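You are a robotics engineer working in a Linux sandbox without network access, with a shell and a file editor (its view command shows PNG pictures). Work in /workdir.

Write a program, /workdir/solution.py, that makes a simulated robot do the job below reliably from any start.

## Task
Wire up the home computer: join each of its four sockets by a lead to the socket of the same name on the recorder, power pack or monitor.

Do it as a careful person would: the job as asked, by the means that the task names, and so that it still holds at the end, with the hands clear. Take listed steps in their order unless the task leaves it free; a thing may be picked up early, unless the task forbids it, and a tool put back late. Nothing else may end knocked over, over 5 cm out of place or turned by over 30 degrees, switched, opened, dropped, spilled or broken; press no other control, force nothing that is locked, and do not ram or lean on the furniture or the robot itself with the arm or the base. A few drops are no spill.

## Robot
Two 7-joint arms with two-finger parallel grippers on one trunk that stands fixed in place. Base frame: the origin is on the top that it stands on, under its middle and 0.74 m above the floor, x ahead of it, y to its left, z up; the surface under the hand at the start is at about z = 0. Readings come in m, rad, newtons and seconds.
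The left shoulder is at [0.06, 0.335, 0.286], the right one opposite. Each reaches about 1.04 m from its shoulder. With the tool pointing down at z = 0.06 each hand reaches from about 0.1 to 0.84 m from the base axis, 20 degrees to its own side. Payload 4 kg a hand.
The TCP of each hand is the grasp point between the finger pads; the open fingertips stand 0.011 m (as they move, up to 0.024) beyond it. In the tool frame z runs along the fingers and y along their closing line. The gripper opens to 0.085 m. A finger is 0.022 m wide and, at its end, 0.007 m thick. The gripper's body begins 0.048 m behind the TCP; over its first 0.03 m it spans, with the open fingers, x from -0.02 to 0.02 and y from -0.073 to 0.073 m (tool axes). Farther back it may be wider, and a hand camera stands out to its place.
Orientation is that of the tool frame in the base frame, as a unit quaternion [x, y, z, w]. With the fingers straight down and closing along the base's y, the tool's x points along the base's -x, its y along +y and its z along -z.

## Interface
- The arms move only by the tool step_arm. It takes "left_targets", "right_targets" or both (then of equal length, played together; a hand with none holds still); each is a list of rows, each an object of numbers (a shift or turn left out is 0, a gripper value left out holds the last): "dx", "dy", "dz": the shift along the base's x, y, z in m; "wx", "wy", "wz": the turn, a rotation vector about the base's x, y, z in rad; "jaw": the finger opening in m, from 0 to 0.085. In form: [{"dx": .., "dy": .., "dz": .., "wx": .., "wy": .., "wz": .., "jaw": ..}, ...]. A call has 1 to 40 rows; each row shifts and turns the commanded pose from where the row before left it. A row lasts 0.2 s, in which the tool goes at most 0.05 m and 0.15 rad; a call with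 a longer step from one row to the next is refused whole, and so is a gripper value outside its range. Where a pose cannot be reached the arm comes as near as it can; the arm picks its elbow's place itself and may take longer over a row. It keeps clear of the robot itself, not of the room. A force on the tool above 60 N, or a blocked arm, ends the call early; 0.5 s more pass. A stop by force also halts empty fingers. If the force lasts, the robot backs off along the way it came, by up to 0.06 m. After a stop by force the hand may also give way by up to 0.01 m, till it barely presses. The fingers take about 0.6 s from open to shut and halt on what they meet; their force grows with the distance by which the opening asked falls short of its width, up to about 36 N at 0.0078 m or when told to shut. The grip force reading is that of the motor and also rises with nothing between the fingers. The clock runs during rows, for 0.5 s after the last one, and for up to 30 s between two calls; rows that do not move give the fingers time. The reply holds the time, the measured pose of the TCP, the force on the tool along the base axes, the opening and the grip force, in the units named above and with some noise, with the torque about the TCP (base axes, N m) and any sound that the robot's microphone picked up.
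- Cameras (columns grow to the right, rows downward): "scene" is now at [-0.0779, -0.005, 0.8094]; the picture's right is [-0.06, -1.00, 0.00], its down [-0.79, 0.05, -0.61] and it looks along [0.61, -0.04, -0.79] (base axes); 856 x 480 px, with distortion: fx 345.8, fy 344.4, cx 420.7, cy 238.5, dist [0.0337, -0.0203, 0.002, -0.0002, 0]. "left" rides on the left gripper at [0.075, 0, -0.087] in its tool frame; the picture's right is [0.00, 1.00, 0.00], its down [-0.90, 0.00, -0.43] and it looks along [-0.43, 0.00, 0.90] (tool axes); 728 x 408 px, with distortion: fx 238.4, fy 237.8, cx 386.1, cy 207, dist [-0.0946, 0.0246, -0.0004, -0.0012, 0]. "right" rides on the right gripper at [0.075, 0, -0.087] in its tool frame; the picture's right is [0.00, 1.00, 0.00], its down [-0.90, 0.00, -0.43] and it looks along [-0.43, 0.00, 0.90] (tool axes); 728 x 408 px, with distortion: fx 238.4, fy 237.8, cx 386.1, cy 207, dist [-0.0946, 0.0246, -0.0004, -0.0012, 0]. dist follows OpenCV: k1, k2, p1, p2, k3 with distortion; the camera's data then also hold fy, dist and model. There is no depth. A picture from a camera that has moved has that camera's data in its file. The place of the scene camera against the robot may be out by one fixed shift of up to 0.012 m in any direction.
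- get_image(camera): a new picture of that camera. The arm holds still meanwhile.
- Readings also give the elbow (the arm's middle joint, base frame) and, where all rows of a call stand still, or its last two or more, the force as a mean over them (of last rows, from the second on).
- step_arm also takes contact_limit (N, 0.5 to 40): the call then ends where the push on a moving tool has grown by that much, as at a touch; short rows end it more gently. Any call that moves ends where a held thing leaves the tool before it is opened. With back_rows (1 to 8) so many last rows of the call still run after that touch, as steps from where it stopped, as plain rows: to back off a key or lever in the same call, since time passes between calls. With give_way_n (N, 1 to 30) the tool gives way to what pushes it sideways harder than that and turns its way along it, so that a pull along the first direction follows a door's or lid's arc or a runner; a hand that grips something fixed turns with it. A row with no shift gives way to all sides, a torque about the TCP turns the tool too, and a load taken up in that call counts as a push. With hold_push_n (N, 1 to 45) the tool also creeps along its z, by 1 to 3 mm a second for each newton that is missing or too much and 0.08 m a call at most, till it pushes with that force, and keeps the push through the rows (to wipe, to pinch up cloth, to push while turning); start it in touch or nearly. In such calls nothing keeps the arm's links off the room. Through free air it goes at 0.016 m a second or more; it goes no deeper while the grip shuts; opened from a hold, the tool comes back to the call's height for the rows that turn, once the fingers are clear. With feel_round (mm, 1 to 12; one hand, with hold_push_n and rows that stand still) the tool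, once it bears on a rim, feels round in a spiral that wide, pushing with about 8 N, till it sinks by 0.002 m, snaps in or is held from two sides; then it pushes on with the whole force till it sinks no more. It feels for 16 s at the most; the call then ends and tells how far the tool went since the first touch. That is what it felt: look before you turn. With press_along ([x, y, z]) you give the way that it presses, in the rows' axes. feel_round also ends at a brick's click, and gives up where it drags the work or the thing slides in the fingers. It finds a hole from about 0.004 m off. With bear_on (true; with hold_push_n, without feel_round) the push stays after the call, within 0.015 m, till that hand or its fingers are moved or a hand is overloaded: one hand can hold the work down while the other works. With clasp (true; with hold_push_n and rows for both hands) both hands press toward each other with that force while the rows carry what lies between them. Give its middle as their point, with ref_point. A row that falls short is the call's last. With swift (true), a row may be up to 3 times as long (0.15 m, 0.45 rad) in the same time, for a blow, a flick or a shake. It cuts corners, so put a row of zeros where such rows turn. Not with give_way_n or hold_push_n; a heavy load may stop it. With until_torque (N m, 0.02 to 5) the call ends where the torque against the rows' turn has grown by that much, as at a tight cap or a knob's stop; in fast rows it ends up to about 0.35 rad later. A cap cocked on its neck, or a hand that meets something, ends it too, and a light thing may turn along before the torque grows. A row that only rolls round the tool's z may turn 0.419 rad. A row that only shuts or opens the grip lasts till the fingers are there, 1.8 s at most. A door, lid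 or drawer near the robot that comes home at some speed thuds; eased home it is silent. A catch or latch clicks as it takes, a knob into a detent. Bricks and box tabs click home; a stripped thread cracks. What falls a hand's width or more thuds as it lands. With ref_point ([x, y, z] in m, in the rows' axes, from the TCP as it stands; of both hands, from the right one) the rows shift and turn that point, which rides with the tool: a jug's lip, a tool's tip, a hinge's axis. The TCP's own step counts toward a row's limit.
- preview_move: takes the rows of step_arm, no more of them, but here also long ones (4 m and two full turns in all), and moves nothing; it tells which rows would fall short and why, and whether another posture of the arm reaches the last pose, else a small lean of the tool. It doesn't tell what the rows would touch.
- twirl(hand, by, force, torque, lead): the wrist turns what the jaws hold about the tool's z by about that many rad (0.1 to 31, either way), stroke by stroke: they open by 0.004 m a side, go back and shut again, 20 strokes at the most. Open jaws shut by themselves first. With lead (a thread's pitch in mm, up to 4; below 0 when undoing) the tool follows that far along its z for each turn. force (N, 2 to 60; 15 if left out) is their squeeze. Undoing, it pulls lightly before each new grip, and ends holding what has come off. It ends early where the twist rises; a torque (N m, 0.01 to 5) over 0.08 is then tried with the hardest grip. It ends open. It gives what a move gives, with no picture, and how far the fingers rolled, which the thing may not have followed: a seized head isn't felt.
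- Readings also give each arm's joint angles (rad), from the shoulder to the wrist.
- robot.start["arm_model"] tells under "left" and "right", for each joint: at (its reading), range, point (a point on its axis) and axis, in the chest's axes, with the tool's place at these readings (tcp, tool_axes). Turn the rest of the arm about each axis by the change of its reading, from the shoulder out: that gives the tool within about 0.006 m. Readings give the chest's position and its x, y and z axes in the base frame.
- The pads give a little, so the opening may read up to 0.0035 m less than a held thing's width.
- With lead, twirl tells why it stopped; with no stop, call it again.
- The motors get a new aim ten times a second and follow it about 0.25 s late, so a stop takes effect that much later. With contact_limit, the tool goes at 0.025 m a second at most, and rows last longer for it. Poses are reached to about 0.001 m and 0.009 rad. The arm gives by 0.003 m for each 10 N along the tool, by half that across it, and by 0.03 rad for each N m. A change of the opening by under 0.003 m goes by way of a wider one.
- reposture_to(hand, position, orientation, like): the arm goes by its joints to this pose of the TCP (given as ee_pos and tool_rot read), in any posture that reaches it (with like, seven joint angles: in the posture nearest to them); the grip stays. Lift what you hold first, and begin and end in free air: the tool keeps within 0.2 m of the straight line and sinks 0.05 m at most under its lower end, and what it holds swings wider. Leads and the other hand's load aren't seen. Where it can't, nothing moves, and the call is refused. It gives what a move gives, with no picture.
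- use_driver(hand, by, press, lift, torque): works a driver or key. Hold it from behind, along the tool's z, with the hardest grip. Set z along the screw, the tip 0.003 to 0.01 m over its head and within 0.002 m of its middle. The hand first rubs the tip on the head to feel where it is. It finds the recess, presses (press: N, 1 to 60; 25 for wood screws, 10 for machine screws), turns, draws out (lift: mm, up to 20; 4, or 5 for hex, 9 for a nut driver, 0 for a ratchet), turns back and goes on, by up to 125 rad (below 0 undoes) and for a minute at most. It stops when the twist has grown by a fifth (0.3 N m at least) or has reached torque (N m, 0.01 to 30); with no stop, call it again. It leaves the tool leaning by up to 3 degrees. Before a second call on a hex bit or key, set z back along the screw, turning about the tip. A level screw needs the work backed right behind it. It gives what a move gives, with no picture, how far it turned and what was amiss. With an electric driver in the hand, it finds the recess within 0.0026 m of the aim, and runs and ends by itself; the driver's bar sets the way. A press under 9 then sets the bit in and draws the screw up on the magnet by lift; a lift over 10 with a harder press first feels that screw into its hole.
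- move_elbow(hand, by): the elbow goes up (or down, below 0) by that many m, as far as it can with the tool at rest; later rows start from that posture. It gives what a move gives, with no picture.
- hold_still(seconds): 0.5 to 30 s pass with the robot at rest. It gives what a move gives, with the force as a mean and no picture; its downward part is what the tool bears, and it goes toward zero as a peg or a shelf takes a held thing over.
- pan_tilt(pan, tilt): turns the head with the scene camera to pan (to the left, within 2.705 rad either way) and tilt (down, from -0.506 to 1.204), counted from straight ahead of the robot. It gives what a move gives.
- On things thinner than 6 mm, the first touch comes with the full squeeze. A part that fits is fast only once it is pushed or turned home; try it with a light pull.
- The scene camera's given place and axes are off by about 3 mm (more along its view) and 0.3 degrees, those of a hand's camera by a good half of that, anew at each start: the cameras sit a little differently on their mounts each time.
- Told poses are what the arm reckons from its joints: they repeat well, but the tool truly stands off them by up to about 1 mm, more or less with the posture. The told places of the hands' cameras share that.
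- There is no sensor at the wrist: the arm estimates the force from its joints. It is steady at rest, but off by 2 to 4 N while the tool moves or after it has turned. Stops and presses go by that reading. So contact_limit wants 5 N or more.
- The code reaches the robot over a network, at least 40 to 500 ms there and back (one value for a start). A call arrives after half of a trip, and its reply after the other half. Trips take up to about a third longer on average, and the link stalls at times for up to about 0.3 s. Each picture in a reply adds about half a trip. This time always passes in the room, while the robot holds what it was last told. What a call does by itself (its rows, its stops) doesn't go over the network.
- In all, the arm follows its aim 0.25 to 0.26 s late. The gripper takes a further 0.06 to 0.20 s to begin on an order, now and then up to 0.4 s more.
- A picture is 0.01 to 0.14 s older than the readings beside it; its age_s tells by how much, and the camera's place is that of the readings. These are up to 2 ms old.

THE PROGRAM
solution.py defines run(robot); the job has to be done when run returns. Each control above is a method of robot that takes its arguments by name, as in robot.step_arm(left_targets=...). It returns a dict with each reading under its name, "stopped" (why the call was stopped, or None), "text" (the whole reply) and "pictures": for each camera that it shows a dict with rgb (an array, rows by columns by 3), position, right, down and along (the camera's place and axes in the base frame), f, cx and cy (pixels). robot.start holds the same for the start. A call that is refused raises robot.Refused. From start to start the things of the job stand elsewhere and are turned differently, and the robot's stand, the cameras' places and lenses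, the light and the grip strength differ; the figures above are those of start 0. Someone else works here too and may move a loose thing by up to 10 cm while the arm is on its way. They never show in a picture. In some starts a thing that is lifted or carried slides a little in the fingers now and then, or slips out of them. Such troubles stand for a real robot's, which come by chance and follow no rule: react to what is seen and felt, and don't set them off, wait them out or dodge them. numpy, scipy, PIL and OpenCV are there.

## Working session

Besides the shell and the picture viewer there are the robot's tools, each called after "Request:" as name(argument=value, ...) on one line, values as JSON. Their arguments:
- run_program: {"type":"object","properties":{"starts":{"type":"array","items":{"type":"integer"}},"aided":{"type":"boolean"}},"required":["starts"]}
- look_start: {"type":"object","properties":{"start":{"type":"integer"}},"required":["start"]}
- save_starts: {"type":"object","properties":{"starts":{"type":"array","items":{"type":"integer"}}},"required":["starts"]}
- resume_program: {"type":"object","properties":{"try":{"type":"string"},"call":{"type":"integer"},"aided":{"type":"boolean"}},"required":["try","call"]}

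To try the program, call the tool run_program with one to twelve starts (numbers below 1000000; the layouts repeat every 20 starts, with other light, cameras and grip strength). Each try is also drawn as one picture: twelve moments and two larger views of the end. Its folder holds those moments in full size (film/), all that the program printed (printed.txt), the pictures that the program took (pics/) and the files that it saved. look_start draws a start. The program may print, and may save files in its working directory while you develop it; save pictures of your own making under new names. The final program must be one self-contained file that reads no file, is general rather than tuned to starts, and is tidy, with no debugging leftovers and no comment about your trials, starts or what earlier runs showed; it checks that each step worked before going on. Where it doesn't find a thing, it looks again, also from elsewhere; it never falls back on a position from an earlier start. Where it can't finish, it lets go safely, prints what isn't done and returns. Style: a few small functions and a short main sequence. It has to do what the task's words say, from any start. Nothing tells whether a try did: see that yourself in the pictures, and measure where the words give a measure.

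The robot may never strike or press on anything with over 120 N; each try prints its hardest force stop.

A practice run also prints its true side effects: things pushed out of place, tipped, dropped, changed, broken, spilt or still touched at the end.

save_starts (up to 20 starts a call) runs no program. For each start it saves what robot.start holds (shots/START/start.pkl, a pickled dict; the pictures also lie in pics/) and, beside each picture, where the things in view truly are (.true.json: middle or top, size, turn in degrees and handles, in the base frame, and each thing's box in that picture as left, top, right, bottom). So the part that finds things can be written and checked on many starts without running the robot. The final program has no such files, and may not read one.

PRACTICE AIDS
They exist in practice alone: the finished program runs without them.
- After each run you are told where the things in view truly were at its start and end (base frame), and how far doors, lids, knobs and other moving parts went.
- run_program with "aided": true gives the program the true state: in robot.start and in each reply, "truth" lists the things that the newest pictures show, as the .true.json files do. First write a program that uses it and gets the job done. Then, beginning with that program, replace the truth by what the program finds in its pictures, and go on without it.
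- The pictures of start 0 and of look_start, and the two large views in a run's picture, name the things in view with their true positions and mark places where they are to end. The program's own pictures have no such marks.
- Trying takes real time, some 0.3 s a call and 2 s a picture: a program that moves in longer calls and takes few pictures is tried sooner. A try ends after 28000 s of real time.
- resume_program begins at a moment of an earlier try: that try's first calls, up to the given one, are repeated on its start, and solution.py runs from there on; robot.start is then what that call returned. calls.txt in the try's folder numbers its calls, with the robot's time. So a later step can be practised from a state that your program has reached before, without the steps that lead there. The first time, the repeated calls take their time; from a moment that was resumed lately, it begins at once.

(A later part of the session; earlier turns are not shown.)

```bash
cd /workdir && cat solution.py | sed -n 1,380p
```

```text
"""Wires up the home computer: each lead joins the two sockets of one name.

The hand cameras find the sockets by their holes and printed names, and the plugs by colour and shape.
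One plug at a time is gripped from above, lined up with its hole, pushed in till it snaps, and tried with a pull.
"""
from collections import namedtuple
from contextlib import suppress
from dataclasses import dataclass, replace

import cv2
import numpy as np
from scipy.spatial.transform import Rotation

MM = 0.001
UP = np.array([0.0, 0.0, 1.0])
SOCKET_Z = 0.032    # the height of the sockets over the table
PLUG_Z = 0.006      # the height of a lying plug's axis
CARRY_Z = 0.074     # the height of a plug on its way, clear of the devices and of the other leads
GRIP_DEPTH = 0.020  # how far beyond the TCP the fingers hold a plug
NOSE = 0.017        # how far the body of a held plug reaches ahead of the TCP
NARROW, HALF_OPEN, OPEN = 0.022, 0.05, 0.085
POSTURE = [0.0, 0.5, 0.0, 1.4, 0.0, 1.3, 0.0]  # elbow up, every joint far from its ends
SWEEPS = [(0.54, (0.25, 0.05, -0.12, -0.30)), (0.58, (-0.36, -0.20, 0.12, 0.33))]  # lookouts behind the devices
ROUNDS, PATIENCE = 40, 8  # at most so many rounds of work, and so many setbacks in a row

# For each name: the hue of its lead, the length of the pin and the width of the print in mm.
# The plain leads are white (EAR, the long one) and grey (MIC).
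Lead = namedtuple('Lead', 'hue pin print_width')
LEADS = {'MIC': Lead('plain', 0.014, 23), 'EAR': Lead('plain', 0.014, 26),
         'POWER': Lead('blue', 0.010, 43), 'VIDEO': Lead('yellow', 0.010, 38)}

# A plug from above, as patches (from and to along it, from and to at either side, in mm) with their weights:
# the body and the cable are there, and nothing lies beside them or ahead of them.
PLUG_PATCHES = [((-16, 13), (2.5, 6), 0.7), ((16, 40), (0, 2), 0.3), ((-16, 13), (7, 11), -0.45),
                ((20, 40), (4.5, 8), -0.25), ((-26, -18), (3, 7), -0.25), ((-42, -34), (0, 4), -0.15)]
# Places along a plug and its widths there, in mm. Strong colours bleed in a picture and look a third wider.
PLUG_OUTLINE = [-34, -29, -22, -17, 15, 20, 32], [0.5, 3, 4, 13.5, 13.5, 8.5, 5.5]


@dataclass(eq=False)
class Socket:
    name: str
    at: np.ndarray
    yaw: float  # the way its face looks
    fit: float
    filled: bool = False


@dataclass(eq=False)
class Plug:
    hue: str
    at: np.ndarray  # the middle of its body
    yaw: float      # the way from its pin to its cable
    fit: float
    view: 'View'
    name: str = ''
    tilt: float = 0.0  # how far its pin points up


class Setback(Exception):
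    """A step has not worked."""


# ---------------------------------------------------------------- geometry

def heading(yaw):
    return np.array([np.cos(yaw), np.sin(yaw), 0.0])


def across(yaw):
    return heading(yaw + np.pi / 2)


def facing(yaw, lean=0.0, roll=0.0):
    """Fingers down, closing across the yaw, with the camera on the yaw's side looking back."""
    return Rotation.from_euler('ZYX', [yaw, lean, np.pi + roll])


def raised(point, z):
    return np.array([point[0], point[1], z])


def apart(a, b):
    return np.linalg.norm(a[:2] - b[:2])


def span(low, high, step=1.0):
    """Evenly spaced lengths in m, given in mm."""
    return np.arange(low, high + step / 2, step) * MM


def grid(origin, first, second, a, b):
    """The points origin + a * first + b * second, with a down the rows and b along them."""
    return origin + a[:, None, None] * first + b[None, :, None] * second


def level_grid(origin, yaw, a, b):
    return grid(origin, heading(yaw), across(yaw), a, b)


def ramp(values, low, high):
    return np.clip((values - low) / (high - low), 0, 1)


# ---------------------------------------------------------------- seeing

class View:
    """A picture with its camera, and its colours measured against the green of the table."""

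    def __init__(self, picture):
        self.picture = picture
        self.eye = np.array(picture['position'], float)
        self.axes = np.array([picture[key] for key in ('right', 'down', 'along')], float)
        rgb = cv2.GaussianBlur(np.asarray(picture['rgb'], np.float32), (0, 0), 0.6)
        log = np.log(rgb + 4)
        self.light = log.max(axis=2)
        tint = log[..., [0, 2]] - log[..., [1]]
        green = (tint[..., 0] < -0.08) & (tint[..., 1] < -0.05) & (rgb[..., 1] > 35)
        tint -= np.median(tint[green], axis=0) if green.any() else -0.2
        table = np.float32((np.abs(tint).max(axis=2) < 0.09) & green)
        drift = cv2.GaussianBlur(np.dstack([tint * table[..., None], table]), (0, 0), 20)
        red, blue = cv2.split(tint - drift[..., :2] / (drift[..., 2:] + 0.02))
        self.warmth = red - blue
        self.thing = ramp(np.hypot(red, blue), 0.11, 0.21)
        self.hues = {'yellow': ramp(-blue, 0.35, 0.65), 'blue': ramp(blue - red, 0.3, 0.6),
                     'plain': self.thing * ramp(red, 0, 0.05) * ramp(blue, -0.05, 0)}

    def pixels(self, points):
        local = (points - self.eye) @ self.axes.T
        x, y = (local[..., i] / np.maximum(local[..., 2], MM) for i in (0, 1))
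        k1, k2, p1, p2, k3 = self.picture['dist']
        r2 = x * x + y * y
        gain = 1 + r2 * (k1 + r2 * (k2 + r2 * k3))
        u = self.picture['f'] * (x * gain + 2 * p1 * x * y + p2 * (r2 + 2 * x * x)) + self.picture['cx']
        v = self.picture['fy'] * (y * gain + 2 * p2 * x * y + p1 * (r2 + 2 * y * y)) + self.picture['cy']
        return np.float32(np.clip([u, v], -10, 5000))

    def sample(self, image, points, unseen=0.0):
        """What one of this view's images holds where a grid of points is seen."""
        return cv2.remap(image, *self.pixels(points), cv2.INTER_LINEAR, borderValue=unseen)


def peaks(score, floor, reach):
    """The rows and columns of the local maxima over a floor, the best first."""
    top = (score >= cv2.dilate(score, np.ones((2 * reach + 1,) * 2, np.uint8))) & (score > floor)
    return sorted(map(tuple, np.argwhere(top)), key=lambda at: -score[at])


def find_holes(view, middle, deep, wide, step):
    """Dark holes in evenly lit upright rings at the sockets' height, the plainest first."""
    points = level_grid(raised(middle, SOCKET_Z), 0, span(-deep, deep, step), span(-wide, wide, step))

    def circle(radius, count):
        turns = np.arange(count) * 2 * np.pi / count
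        return np.array([view.sample(view.light, points + radius * np.array([0, np.cos(turn), np.sin(turn)]))
                         for turn in turns])
    ring, hole = circle(5.7 * MM, 8), circle(1.2 * MM, 4).mean(axis=0)
    score = cv2.GaussianBlur(ring.mean(axis=0) - 2 * ring.std(axis=0) - hole, (0, 0), 0.7 / step) * (hole > 1)
    return [points[at] for at in peaks(score, 0.18, int(8 / step))]


def lettering(name):
    """How a name is printed, at 1 mm a pixel."""
    ink, width = np.zeros((60, 300), np.uint8), LEADS[name].print_width
    cv2.putText(ink, name, (5, 50), cv2.FONT_HERSHEY_SIMPLEX, 2, 255, 6)
    x, y, w, h = cv2.boundingRect(ink)
    ink = cv2.resize(np.float32(ink[y:y + h, x:x + w]), (2 * width, 18), interpolation=cv2.INTER_AREA)
    ink = cv2.GaussianBlur(np.pad(ink, ((4, 4), (49 - width, 49 - width))), (0, 0), 2)
    return cv2.resize(ink, (49, 13), interpolation=cv2.INTER_AREA)


def find_names(view, middle, deep, wide, yaw):
    """Names printed dark or light on upright faces round a place, each as the socket that would lie under it."""
    places = level_grid(raised(middle, SOCKET_Z), yaw, span(-deep, deep), span(-wide - 24, wide + 24))
    heights = span(10, 22)[::-1]
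    strips = view.sample(view.light, np.concatenate(places[:, None] + heights[:, None, None] * UP))
    for name in LEADS:
        fits = np.abs(cv2.matchTemplate(strips, lettering(name), cv2.TM_CCOEFF_NORMED)[::len(heights)])
        for row, column in peaks(fits, 0.75, 8):
            yield Socket(name, places[row, column + 24], yaw, fits[row, column])


def find_sockets(view, middle, deep, wide):
    """The sockets round a place: names with a hole under them, or with a plug that stands out from there."""
    for yaw in np.radians(np.arange(-30, 31, 10)):
        for socket in find_names(view, middle, deep, wide, yaw):
            holes = find_holes(view, socket.at, 5, 3, 1.0)
            if holes:
                yield replace(socket, at=holes[0])
            elif shows_plugged(view, socket):
                yield replace(socket, filled=True)


def face_yaw(view, hole):
    """The way a face looks, from the run of the level edges above and below one of its sockets."""
    def sharpness(yaw):
        strip = view.sample(view.light, level_grid(hole, yaw, span(-55, 55, 0.5), span(-32, 32)))
        return np.sum(np.diff(strip.mean(axis=1)) ** 2)
    return max(np.radians(np.arange(-35, 35.1, 0.5)), key=sharpness)


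def shows_plugged(view, socket):
    """Whether the tail of a plug stands out from a socket, at the socket's height."""
    tail = level_grid(socket.at, socket.yaw, span(30, 48), span(-15, 15))
    return view.sample(view.hues[LEADS[socket.name].hue], tail).max(axis=1).mean() > 0.7


def plug_pattern(yaw):
    """Weights that add up to 1 over a lone plug, at 1 mm a pixel."""
    def within(values, low, high):
        return ramp(values, low - 0.5, low + 0.5) * ramp(values, high + 0.5, high - 0.5)
    x, y = np.mgrid[-42:43, -42:43]
    along, side = x * np.cos(yaw) + y * np.sin(yaw), np.abs(y * np.cos(yaw) - x * np.sin(yaw))
    patches = [(within(along, *long) * within(side, *wide), weight) for long, wide, weight in PLUG_PATCHES]
    return np.float32(sum(patch * weight / patch.sum() for patch, weight in patches))


def broad_things(view, points):
    """Where a grid of 1 mm shows things far wider than a lead: devices, fingers or the floor."""
    disc = cv2.getStructuringElement(cv2.MORPH_ELLIPSE, (31, 31))
    broad = cv2.morphologyEx(view.sample(view.thing, points, unseen=1.0), cv2.MORPH_OPEN, disc)
    return cv2.dilate(broad, np.ones((5, 5), np.uint8))


def find_plugs(view, hue, middle, deep, wide, yaws):
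    """What looks like a lying plug of one hue round a place, the best fit first."""
    points = level_grid(raised(middle, PLUG_Z), 0, span(-deep - 42, deep + 42), span(-wide - 42, wide + 42))
    mask = view.sample(view.hues[hue], points) - (broad_things(view, points) if hue == 'plain' else 0)
    mask = np.maximum(mask, 0.5 * view.sample(view.hues['yellow'] + view.hues['blue'], points))
    fits = np.array([cv2.matchTemplate(mask, plug_pattern(yaw), cv2.TM_CCORR) for yaw in yaws])
    fit, yaw, places = fits.max(axis=0), yaws[fits.argmax(axis=0)], points[42:-42, 42:-42]
    return [Plug(hue, places[at], yaw[at], fit[at], view) for at in peaks(fit, 0.45, 6)]


def paleness(plug):
    """About 0.27 for a white plug and 0.08 for a grey one: white is warmer and brighter, or it glares."""
    view = plug.view
    body = level_grid(plug.at, plug.yaw, span(-10, 10), span(-2, 2))
    around = level_grid(plug.at, plug.yaw, span(-20, 20, 2), span(-24, 24, 2))
    table = np.average(view.sample(view.light, around), weights=1.001 - view.sample(view.thing, around))
    warmth, light = (np.median(view.sample(image, body)) for image in (view.warmth, view.light))
    return warmth + 0.3 * (light - table) + 0.15 * ramp(np.exp(light), 214, 254)


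def crowding(plug):
    """The share of the fingers' way round a plug that other things take up."""
    view, along, side = plug.view, span(-18, 22), span(-20, 20)
    points = level_grid(plug.at, plug.yaw, along, side)
    beside = np.abs(side) > np.interp(along, [16 * MM, 22 * MM], [8.5 * MM, 6.5 * MM])[:, None]
    on_top = sum(view.sample(view.hues[hue], points) for hue in ('yellow', 'blue') if hue != plug.hue)
    return np.where(beside, view.sample(view.thing, points), on_top).mean()


def intrusion(plug, first, last):
    """The width of other leads in the fingers' way, for each mm along a plug, as a close view shows them."""
    points = level_grid(plug.at, plug.yaw, span(first - 30, last + 30), span(-49, 49))
    slender = (plug.view.sample(plug.view.thing, points) - broad_things(plug.view, points))[30:-30, 30:-30]
    outline = np.interp(np.arange(first, last + 1), *PLUG_OUTLINE) * (1 if plug.hue == 'plain' else 1.35)
    return (ramp(slender, 0.3, 0.9).sum(axis=1) - outline).clip(0)


def lies_clear(plug):
    return intrusion(plug, -36, 32).sum() < 35


def roomiest_hold(plug):
    """How far behind its middle a plug or its cable leaves most room for the fingers."""
    behind, taken = span(-14, 40), np.convolve(intrusion(plug, -27, 53), np.ones(27) / 27, 'valid')
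    return behind[np.argmin(taken + 25 * np.abs(behind))]


def edge_roll(plug):
    """How far the hand has to lean to keep within the table's sides while it grips a plug."""
    sides = span(-90, 90)
    band = plug.view.sample(plug.view.thing, level_grid(plug.at, 0, span(0, 60), sides), unseen=1.0)
    table = sides[band.mean(axis=0) < 0.6]
    if not table.size:
        return 0.0
    return float(np.clip((ramp(table[-1], 0.042, 0) - ramp(-table[0], 0.042, 0)) * 0.45, -0.35, 0.35))


def held_sideways(view, hue, middle, yaw):
    """How far to the side of a place the picture shows the plug in the fingers."""
    sides = span(-10, 10, 0.1)
    tail = view.sample(view.hues[hue], level_grid(middle, yaw, span(16, 27), sides))
    if tail.max(axis=1).mean() < 0.7:
        raise Setback('the plug is not seen in the fingers')
    fits = cv2.GaussianBlur(tail - 0.5, (0, 0), sigmaX=25, sigmaY=1)
    return np.median(sides[fits.argmax(axis=1)])


# ---------------------------------------------------------------- moving

class Arm:
    """One arm with its latest readings and the sounds heard in its moves."""

    def __init__(self, robot, side):
        self.robot, self.side, self.sign = robot, side, 1 if side == 'left' else -1
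        self.reply, self.heard = robot.start, ''

    @property
    def at(self):
        return np.array(self.reply[self.side + '_ee_pos'], float)

    @property
    def turn(self):
        return Rotation.from_quat(self.reply[self.side + '_tool_rot'])

    @property
    def width(self):
        return self.reply[self.side + '_grip_width']

    def look(self):
        return View(self.robot.get_image(camera=self.side)['pictures'][self.side])

    def heed(self, reply):
        self.reply = reply
        self.heard += ' '.join(line for line in reply['text'].splitlines() if 'heard' in line)
        if reply['stopped']:
            raise Setback(f"the {self.side} arm was stopped: {reply['stopped']}")

    def play(self, rows, **limits):
        for first in range(0, len(rows), 40):
            self.heed(self.robot.step_arm(**{self.side + '_targets': rows[first:first + 40]}, **limits))

    def shift(self, by, step=0.04):
        self.play(straight(by, np.zeros(3), step))

    def set_jaw(self, jaw):
        self.play([{'jaw': jaw}])

    def travel(self, *poses, step=0.04, jaw=None, **limits):
        """Goes through the poses in straight lines, and checks that it has got to the last."""
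        rows, (place, turn) = [], (self.at, self.turn)
        for next_place, next_turn in poses:
            rows += straight(next_place - place, (next_turn * turn.inv()).as_rotvec(), step)
            place, turn = next_place, next_turn
        if jaw is not None:
            rows[0]['jaw'] = jaw
        self.play(rows + [{'dx': 0.0}], **limits)
        if np.linalg.norm(self.at - place) > 0.008:
            raise Setback(f'the {self.side} hand has not got where it was sent')

    def in_reach(self, place, turn):
        """The nearest pose toward the shoulder that the arm takes without stretching."""
        shoulder = np.array([0.06, 0.335 * self.sign, 0.286])
        wrist = place - 0.31 * turn.apply(UP) - shoulder
        return place - raised(wrist, 0) * max(0, 1 - np.sqrt(0.71 ** 2 - wrist[2] ** 2) / np.hypot(*wrist[:2])), turn

    def risen(self, z):
        """The present pose, at this height at least."""
        return raised(self.at, max(self.at[2], z)), self.turn

    def park(self):
        self.travel((np.array([0.5, 0.33 * self.sign, 0.28]), facing(0)))

    def rise(self, z):
        """Goes up with open fingers. If a lead has caught in them, slackens it toward the devices till it drops."""
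        low, high, upright = self.risen(0.095)[0], self.risen(z)[0], facing(self.turn.as_euler('ZYX')[0])
        self.set_jaw(OPEN)
        try:
            self.travel(self.in_reach(high, upright), contact_limit=7)
        except Setback:
            self.travel((low, upright))
            self.travel((low - np.clip(low[0] - 0.42, 0, 0.07) * heading(0), upright), contact_limit=7)
            raise

    def straighten_up(self):
        """Rises into free air and takes the working posture, with the elbow up so that it does not swing wide."""
        self.heed(self.robot.move_elbow(hand=self.side, by=0.2))
        self.rise(0.36)
        self.heed(self.robot.reposture_to(hand=self.side, position=[0.5, 0.3 * self.sign, 0.36],
                                          orientation=facing(0).as_quat().tolist(), like=POSTURE))


def straight(shift, turn, step):
    """The rows of a straight move."""
    count = int(max(1, np.ceil(np.linalg.norm(shift) / step), np.ceil(np.linalg.norm(turn) / 0.14)))
    row = dict(zip(('dx', 'dy', 'dz', 'wx', 'wy', 'wz'), (np.r_[shift, turn] / count).tolist()))
    return [dict(row) for _ in range(count)]
```

```bash
cd /workdir && cat solution.py | sed -n 381,760p
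```

```text
def nearer_arm(arms, *places):
    """The arm for work at these places, once the other one is out of its way."""
    arm, idle = arms if np.mean([place[1] for place in places]) > -0.02 else arms[::-1]
    if idle.at[2] < 0.25:
        idle.park()
    return arm


# ---------------------------------------------------------------- looking round

def survey(arms, aside):
    """All sockets, two of each name, as the hands see them from behind the devices."""
    seen = []
    for x, sweep in SWEEPS:
        for y in sweep:
            place = np.array([x, y + aside / 2, 0.14])
            arm = nearer_arm(arms, place)
            arm.travel((raised(place, 0.2), facing(0, 0.3)), arm.in_reach(place, facing(0, 0.6)), jaw=OPEN)
            seen += find_sockets(arm.look(), place - 0.11 * heading(0), 130, 180)
        sockets = []
        for socket in sorted(seen, key=lambda socket: -socket.fit):
            namesakes = [other for other in sockets if other.name == socket.name]
            if socket.fit > 0.8 and len(namesakes) < 2 and all(apart(socket.at, s.at) > 0.07 for s in namesakes):
                sockets.append(socket)
        if len(sockets) == 2 * len(LEADS):
            return sockets
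    raise Setback('not all sockets are seen')


def inspect(arm, socket):
    """Looks at a socket from close by, and brings its place and its state up to date."""
    for aside in (0, 0.03, -0.03):
        place = raised(socket.at + 0.06 * heading(socket.yaw) + aside * across(socket.yaw), 0.10)
        arm.travel((place, facing(socket.yaw, 0.2)), jaw=OPEN)
        view = arm.look()
        seen = [other for other in find_sockets(view, socket.at, 24, 15) if other.name == socket.name]
        if seen:
            best = min(seen, key=lambda other: (other.filled, -other.fit))
            socket.at, socket.yaw, socket.filled = best.at, face_yaw(view, best.at), best.filled
            return
    raise Setback(f'the {socket.name} socket is not where it was')


def lies_free(plug, sockets):
    """Whether a plug lies behind the devices, and is not one that stands in a socket."""
    nearest = min(sockets, key=lambda socket: abs(socket.at[1] - plug.at[1]))
    out, aside = ((plug.at - nearest.at) @ way(nearest.yaw) for way in (heading, across))
    return out > (0.035 if nearest.filled and abs(aside) < 0.03 else 0.012 if abs(aside) < 0.04 else -0.03)


def loose_plugs(arms, sockets, corrections, aside):
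    """The plugs on the table, named after their leads, as both hands see them from above."""
    seen, wanted = [], [socket.name for socket in sockets if not socket.filled]
    row = sorted(sockets, key=lambda socket: -socket.at[1])
    halves = row[:len(row) // 2], row[len(row) // 2:]
    places = [np.median([socket.at for socket in half], axis=0) + [0.16, aside, 0] for half in halves]
    for arm, place in sorted(zip(arms, places), key=lambda pair: pair[0].at[2]):
        arm.travel(arm.risen(0.15), arm.in_reach(raised(place, 0.22), facing(0, 0.1)), jaw=OPEN)
        view = arm.look()
        for hue in {LEADS[name].hue for name in wanted}:
            seen += find_plugs(view, hue, place, 160, 260, np.radians(np.arange(-110, 111, 10)))
    plugs = []
    for plug in sorted(seen, key=lambda plug: 0.4 * abs(plug.at[1] - plug.view.eye[1]) - plug.fit):
        room = sum(LEADS[name].hue == plug.hue for name in wanted) - sum(other.hue == plug.hue for other in plugs)
        settled = plugs + [close for close in corrections if not close.name]
        if room and lies_free(plug, sockets) and not any(same(plug, other) for other in settled):
            plugs.append(plug)
    name_plugs(plugs, wanted, corrections)
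    return plugs


def same(plug, other):
    return plug.hue == other.hue and apart(plug.at, other.at) < 0.012


def name_plugs(plugs, wanted, corrections):
    """Gives each plug its lead's name. Where all plain ones are seen, the palest are the white ones."""
    plain = sorted((plug for plug in plugs if plug.hue == 'plain'), key=paleness)
    names = ['MIC'] * wanted.count('MIC') + ['EAR'] * wanted.count('EAR')
    if len(plain) < len(names) or any(plug.fit < 0.62 for plug in plain):
        names = ['EAR' if paleness(plug) > 0.155 else 'MIC' for plug in plain]
    for plug in plugs:
        from_afar = names[plain.index(plug)] if plug in plain else 'POWER' if plug.hue == 'blue' else 'VIDEO'
        plug.name = next((close.name for close in corrections[::-1] if same(plug, close)), from_afar)


# ---------------------------------------------------------------- planning

def in_lane(places, socket):
    """How much (0 to 1) places lie under the cable that a plug in this socket holds up."""
    out, aside = ((places - socket.at) @ way(socket.yaw) for way in (heading, across))
    return ramp(np.abs(aside), 0.036, 0.022) * ramp(out, 0.17, 0.13)


def pairings(plugs, sockets):
    """Each loose plug with its socket: the left end of a lead goes to the left socket."""
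    for name in LEADS:
        ends = sorted((plug for plug in plugs if plug.name == name), key=lambda plug: plug.at[1])
        free = sorted((s for s in sockets if s.name == name and not s.filled), key=lambda s: s.at[1])
        if len(ends) == len(free):
            yield from zip(ends, free)
        elif free:
            yield from ((plug, min(free, key=lambda s: apart(s.at, plug.at))) for plug in ends)


def next_job(plugs, sockets, tries):
    """The plug to take next, and its socket, or None where it is only to be laid out of another's way."""
    def blockers(plug, socket):
        return [other for other in plugs if other is not plug and in_lane(other.at, socket) > 0.4]

    def cost(pair):
        plug, socket = pair
        buries = sum(in_lane(other.at, socket) for other in plugs if other is not plug)
        return (12 * crowding(plug) + buries + 4 * max(0, 0.7 - plug.fit) + 0.3 * tries[plug.name]
                - 3 * abs(edge_roll(plug)) - 5 * plug.at[0] - abs(plug.at[1] - np.mean([s.at[1] for s in sockets])))
    pairs = list(pairings(plugs, sockets))
    if not pairs:
        raise Setback('no plug is seen for the open sockets')
    plug, socket = min(pairs, key=cost)
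    in_the_way = [other for other in blockers(plug, socket) if tries[other.name] < 2 and crowding(other) < 0.1]
    return (in_the_way[0], None) if in_the_way else (plug, socket)


def free_spot(plug, sockets):
    """A bare place near a plug, out from under the cables of the other sockets."""
    along, side = span(-110, 110, 2), span(-130, 130, 2)
    points = level_grid(plug.at, 0, along, side)
    behind, beside = ((points - plug.at) @ way(plug.yaw) for way in (heading, across))
    own = (behind > -0.036) & (behind < 0.07) & (np.abs(beside) < 0.01)
    clutter = plug.view.sample(plug.view.thing, points, unseen=1.0) * ~own
    cost = 6 * cv2.blur(clutter, (25, 35)) + 2 * cv2.blur(clutter, (51, 45))
    for socket in sockets:
        own_lane = socket.name == plug.name and not socket.filled
        out, aside = ((points - socket.at) @ way(socket.yaw) for way in (heading, across))
        near_face = ramp(out, 0.055, 0.04) * (np.abs(aside) < 0.07)
        cost = cost + 2 * near_face + (0 if own_lane else in_lane(points, socket))
    far = np.hypot(1.5 * along[:, None], side[None, :])
    cost = cost + 5 * far + 9 * ((far < 0.03) | (far > 0.085))
    return points[np.unravel_index(cost.argmin(), cost.shape)]


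# ---------------------------------------------------------------- handling

def holding_at(place, yaw, roll=0.0, above=0.0, tilt=0.0):
    """The pose in which the fingers hold a plug whose middle is at a place, or stand that far above it."""
    turn = facing(yaw, tilt, roll)
    return place + MM * heading(yaw) - (GRIP_DEPTH + 0.006 * abs(roll) + above) * turn.apply(UP), turn


def hover(arm, plug, roll):
    """Goes over a plug and gives it as it is seen from there: without a name, if there is none."""
    arm.travel(arm.risen(0.11), holding_at(plug.at, plug.yaw, roll, 0.06), jaw=HALF_OPEN)
    seen = find_plugs(arm.look(), plug.hue, plug.at, 16, 16, plug.yaw + np.radians(np.arange(-30, 31)))
    if not seen or seen[0].fit < 0.6:
        return replace(plug, name='')
    pale = paleness(seen[0])
    if plug.hue == 'plain' and lies_clear(seen[0]) and not 0.165 < pale < 0.205:
        return replace(seen[0], name='EAR' if pale > 0.185 else 'MIC')
    return replace(seen[0], name=plug.name)


def with_tilt(arm, plug):
    """Looks at a plug from the side as well. One that its cable holds tilted seems turned from there."""
    aside = np.copysign(0.1, 0.05 * arm.sign - plug.at[1]) * across(0)
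    arm.shift(aside)
    seen = find_plugs(arm.look(), plug.hue, plug.at, 8, 8, plug.yaw + np.radians(np.arange(-15, 16)))
    arm.shift(-aside)
    if not seen or seen[0].fit < 0.6:
        return plug
    axis = np.cross(*(np.cross(heading(each.yaw), each.at - each.view.eye) for each in (plug, seen[0])))
    tilt, sight = np.clip(-axis[2] / (axis @ heading(plug.yaw)), -0.2, 0.3), plug.view.eye - plug.at
    return replace(plug, at=plug.at + 0.015 * abs(tilt) * sight / sight[2], tilt=tilt) if abs(tilt) > 0.06 else plug


def grip(arm, plug, roll, behind):
    """Comes down with a narrow jaw, so far behind a plug's middle. Tells whether the fingers hold its body alone."""
    hold = plug.at + behind * heading(plug.yaw)
    arm.travel(holding_at(hold, plug.yaw, roll, 0.05, plug.tilt), jaw=NARROW)
    place, turn = holding_at(hold, plug.yaw, roll, 0, plug.tilt)
    arm.travel((place, turn), step=0.008)
    arm.set_jaw(0.0)
    if arm.width < 0.5 * MM:
        raise Setback(f'the fingers have missed the {plug.name} plug')
    return 0.009 < arm.width < 0.0126 and arm.at[2] - place[2] < 2.5 * MM


def let_go(arm, lift=0.06):
    arm.set_jaw(float(np.clip(arm.width + 0.008, NARROW, OPEN)))
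    arm.shift(-lift * arm.turn.apply(UP), 0.015)


def lay_aside(arm, spot, yaw):
    """Draws the plug in the fingers to a spot and lets it go. Going back first slackens any cable between them."""
    (start, start_turn), (end, end_turn) = (arm.at, arm.turn), holding_at(spot, yaw)
    low, clear = 0.008 * UP, 0.018
    arm.travel((start + low, start_turn), (end + low, end_turn), (end + MM * UP, end_turn), step=0.008)
    let_go(arm, clear)
    arm.travel((start + clear * UP, start_turn), (start + 0.06 * UP, start_turn), step=0.01)
    arm.rise(0.28)


def carry(arm, place, turn):
    """Takes the plug in the fingers up, over and down to a pose, and stops where it or its lead catches."""
    top = CARRY_Z + GRIP_DEPTH
    arm.travel((raised(arm.at, top), arm.turn), (raised(place, top), turn), (place, turn), contact_limit=12)
    if arm.width < 0.009:
        raise Setback('the plug has slipped out of the fingers')


def line_up(arm, socket, depth):
    """Brings the pin right before the hole, as the camera sees both through the gap between the fingers."""
    lead, normal, side = LEADS[socket.name], heading(socket.yaw), across(socket.yaw)
    for _ in range(3):
        view, middle = arm.look(), arm.at - depth * UP
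        holes = find_holes(view, socket.at, 14, 9, 0.25)
        if not holes:
            raise Setback(f'the {socket.name} hole is not seen before the plug')
        off = (holes[0] - middle) @ side - held_sideways(view, lead.hue, middle, socket.yaw)
        correction = off * side + (SOCKET_Z - middle[2]) * UP
        if abs(off) < 3 * MM:
            arm.shift(correction - ((middle - holes[0]) @ normal - NOSE - lead.pin - 0.006) * normal, 0.006)
            return
        arm.shift(correction)
    raise Setback(f'the plug does not line up with the {socket.name} hole')


def has_snapped(arm):
    """Whether a plug was heard snapping in, and not popping out since."""
    return arm.heard.rfind('snap') > arm.heard.rfind('pop')


def bear_down(arm):
    """Lowers the plug till it weighs on the socket with about 3 N: a light device then slides less readily."""
    missing = 3 - arm.reply[arm.side + '_contact_force'][2]
    arm.shift(-np.clip(0.45 * missing, 0, 2.7) * MM * UP)


def push_home(arm, socket):
    """Feels the pin into the hole, pushes briskly till it snaps, and tries it with a light pull."""
    normal = heading(socket.yaw)
    aim = arm.at @ normal

    def drive(to, step):
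        nonlocal aim
        arm.shift((to - aim) * normal, step)
        aim = to
        return arm.at @ normal
    for _ in range(12):
        if drive(aim - 2.5 * MM, 1.3 * MM) - aim > 2.2 * MM:
            break
    touch = arm.at @ normal
    for _ in range(5):
        bear_down(arm)
        pushed = drive(arm.at @ normal - 14 * MM, 0.02)
        eased = drive(pushed, 0.004)
        if has_snapped(arm):
            drive(eased + 3 * MM, 1.5 * MM)
            drive(eased, 0.004)
        if has_snapped(arm):
            return
        if touch - eased > LEADS[socket.name].pin + 0.008:  # the device is giving way, not the socket
            break
    raise Setback(f'the plug has not gone home in the {socket.name} socket')


def plug_in(arm, plug, socket):
    """Takes the plug in the fingers to its socket, or back to where it lay."""
    pick_up, normal = (arm.at + 2 * MM * UP, arm.turn), heading(socket.yaw)
    depth = (plug.at[2] - arm.at[2]) / arm.turn.apply(UP)[2]
    before = socket.at + (NOSE + LEADS[socket.name].pin + 0.022) * normal + depth * UP
    try:
        carry(arm, before, facing(socket.yaw))
        line_up(arm, socket, depth)
        push_home(arm, socket)
    except Setback:
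        if arm.width > 0.009:
            arm.shift(max(0, (before - arm.at) @ normal) * normal, 0.005)
            carry(arm, *pick_up)
        raise
    let_go(arm)
    inspect(arm, socket)
    if not socket.filled:
        raise Setback(f'the plug has not stayed in the {socket.name} socket')


def work(arms, sockets, tries, corrections, aside):
    """Looks over the table and puts in one plug, or lays one where the fingers can get at it."""
    plug, socket = next_job(loose_plugs(arms, sockets, corrections, aside), sockets, tries)
    arm = nearer_arm(arms, plug.at, (socket or plug).at)
    arm.heard = ''
    if socket:
        inspect(arm, socket)
        if socket.filled:
            return
    tries[plug.name] += 1
    roll = edge_roll(plug)
    close = hover(arm, plug, roll)
    if close.name != plug.name:
        corrections.append(close)
        return
    corrections.clear()
    ready = socket and (lies_clear(close) or tries[plug.name] > 4 and roomiest_hold(close) == 0)
    if ready and tries[plug.name] % 2 == 0:
        close = with_tilt(arm, close)
    behind, yaw = 0 if ready else roomiest_hold(close), np.clip(close.yaw, -0.4, 0.4)
    if grip(arm, close, roll, behind) and ready:
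        plug_in(arm, close, socket)
        tries[plug.name] = 0
    else:
        lay_aside(arm, free_spot(plug, sockets) + behind * heading(yaw), yaw)
    if 'pop' in arm.heard:
        raise Setback('a plug was heard coming out')


def recover(arms):
    """Frees the hands and brings them up into the working posture."""
    for arm in sorted(arms, key=lambda arm: arm.at[2]):
        if arm.width < 0.04:
            let_go(arm)
        arm.straighten_up()


def wired(sockets):
    return all(socket.filled for socket in sockets)


def run(robot):
    arms = [Arm(robot, 'left'), Arm(robot, 'right')]
    sockets, corrections, tries, setbacks, afresh = [], [], dict.fromkeys(LEADS, 0), 0, True
    for _ in range(ROUNDS):
        aside = (0, 0.06, -0.06)[setbacks % 3]
        try:
            if afresh or wired(sockets):
                recover(arms)
                sockets, afresh = survey(arms, aside), False
            if wired(sockets):
                recover(arms)
                print('All four leads are plugged in.')
                return
            work(arms, sockets, tries, corrections, aside)
            setbacks = 0
        except (Setback, robot.Refused) as why:
            print(f'Looking again: {why}.')
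            corrections, setbacks, afresh = [], setbacks + 1, True
            if setbacks == PATIENCE:
                break
    with suppress(Setback, robot.Refused):
        recover(arms)
    unjoined = [name for name in LEADS if sum(s.filled for s in sockets if s.name == name) < 2]
    print('Not joined: ' + ', '.join(unjoined) if unjoined else 'The last check is not done.')
```

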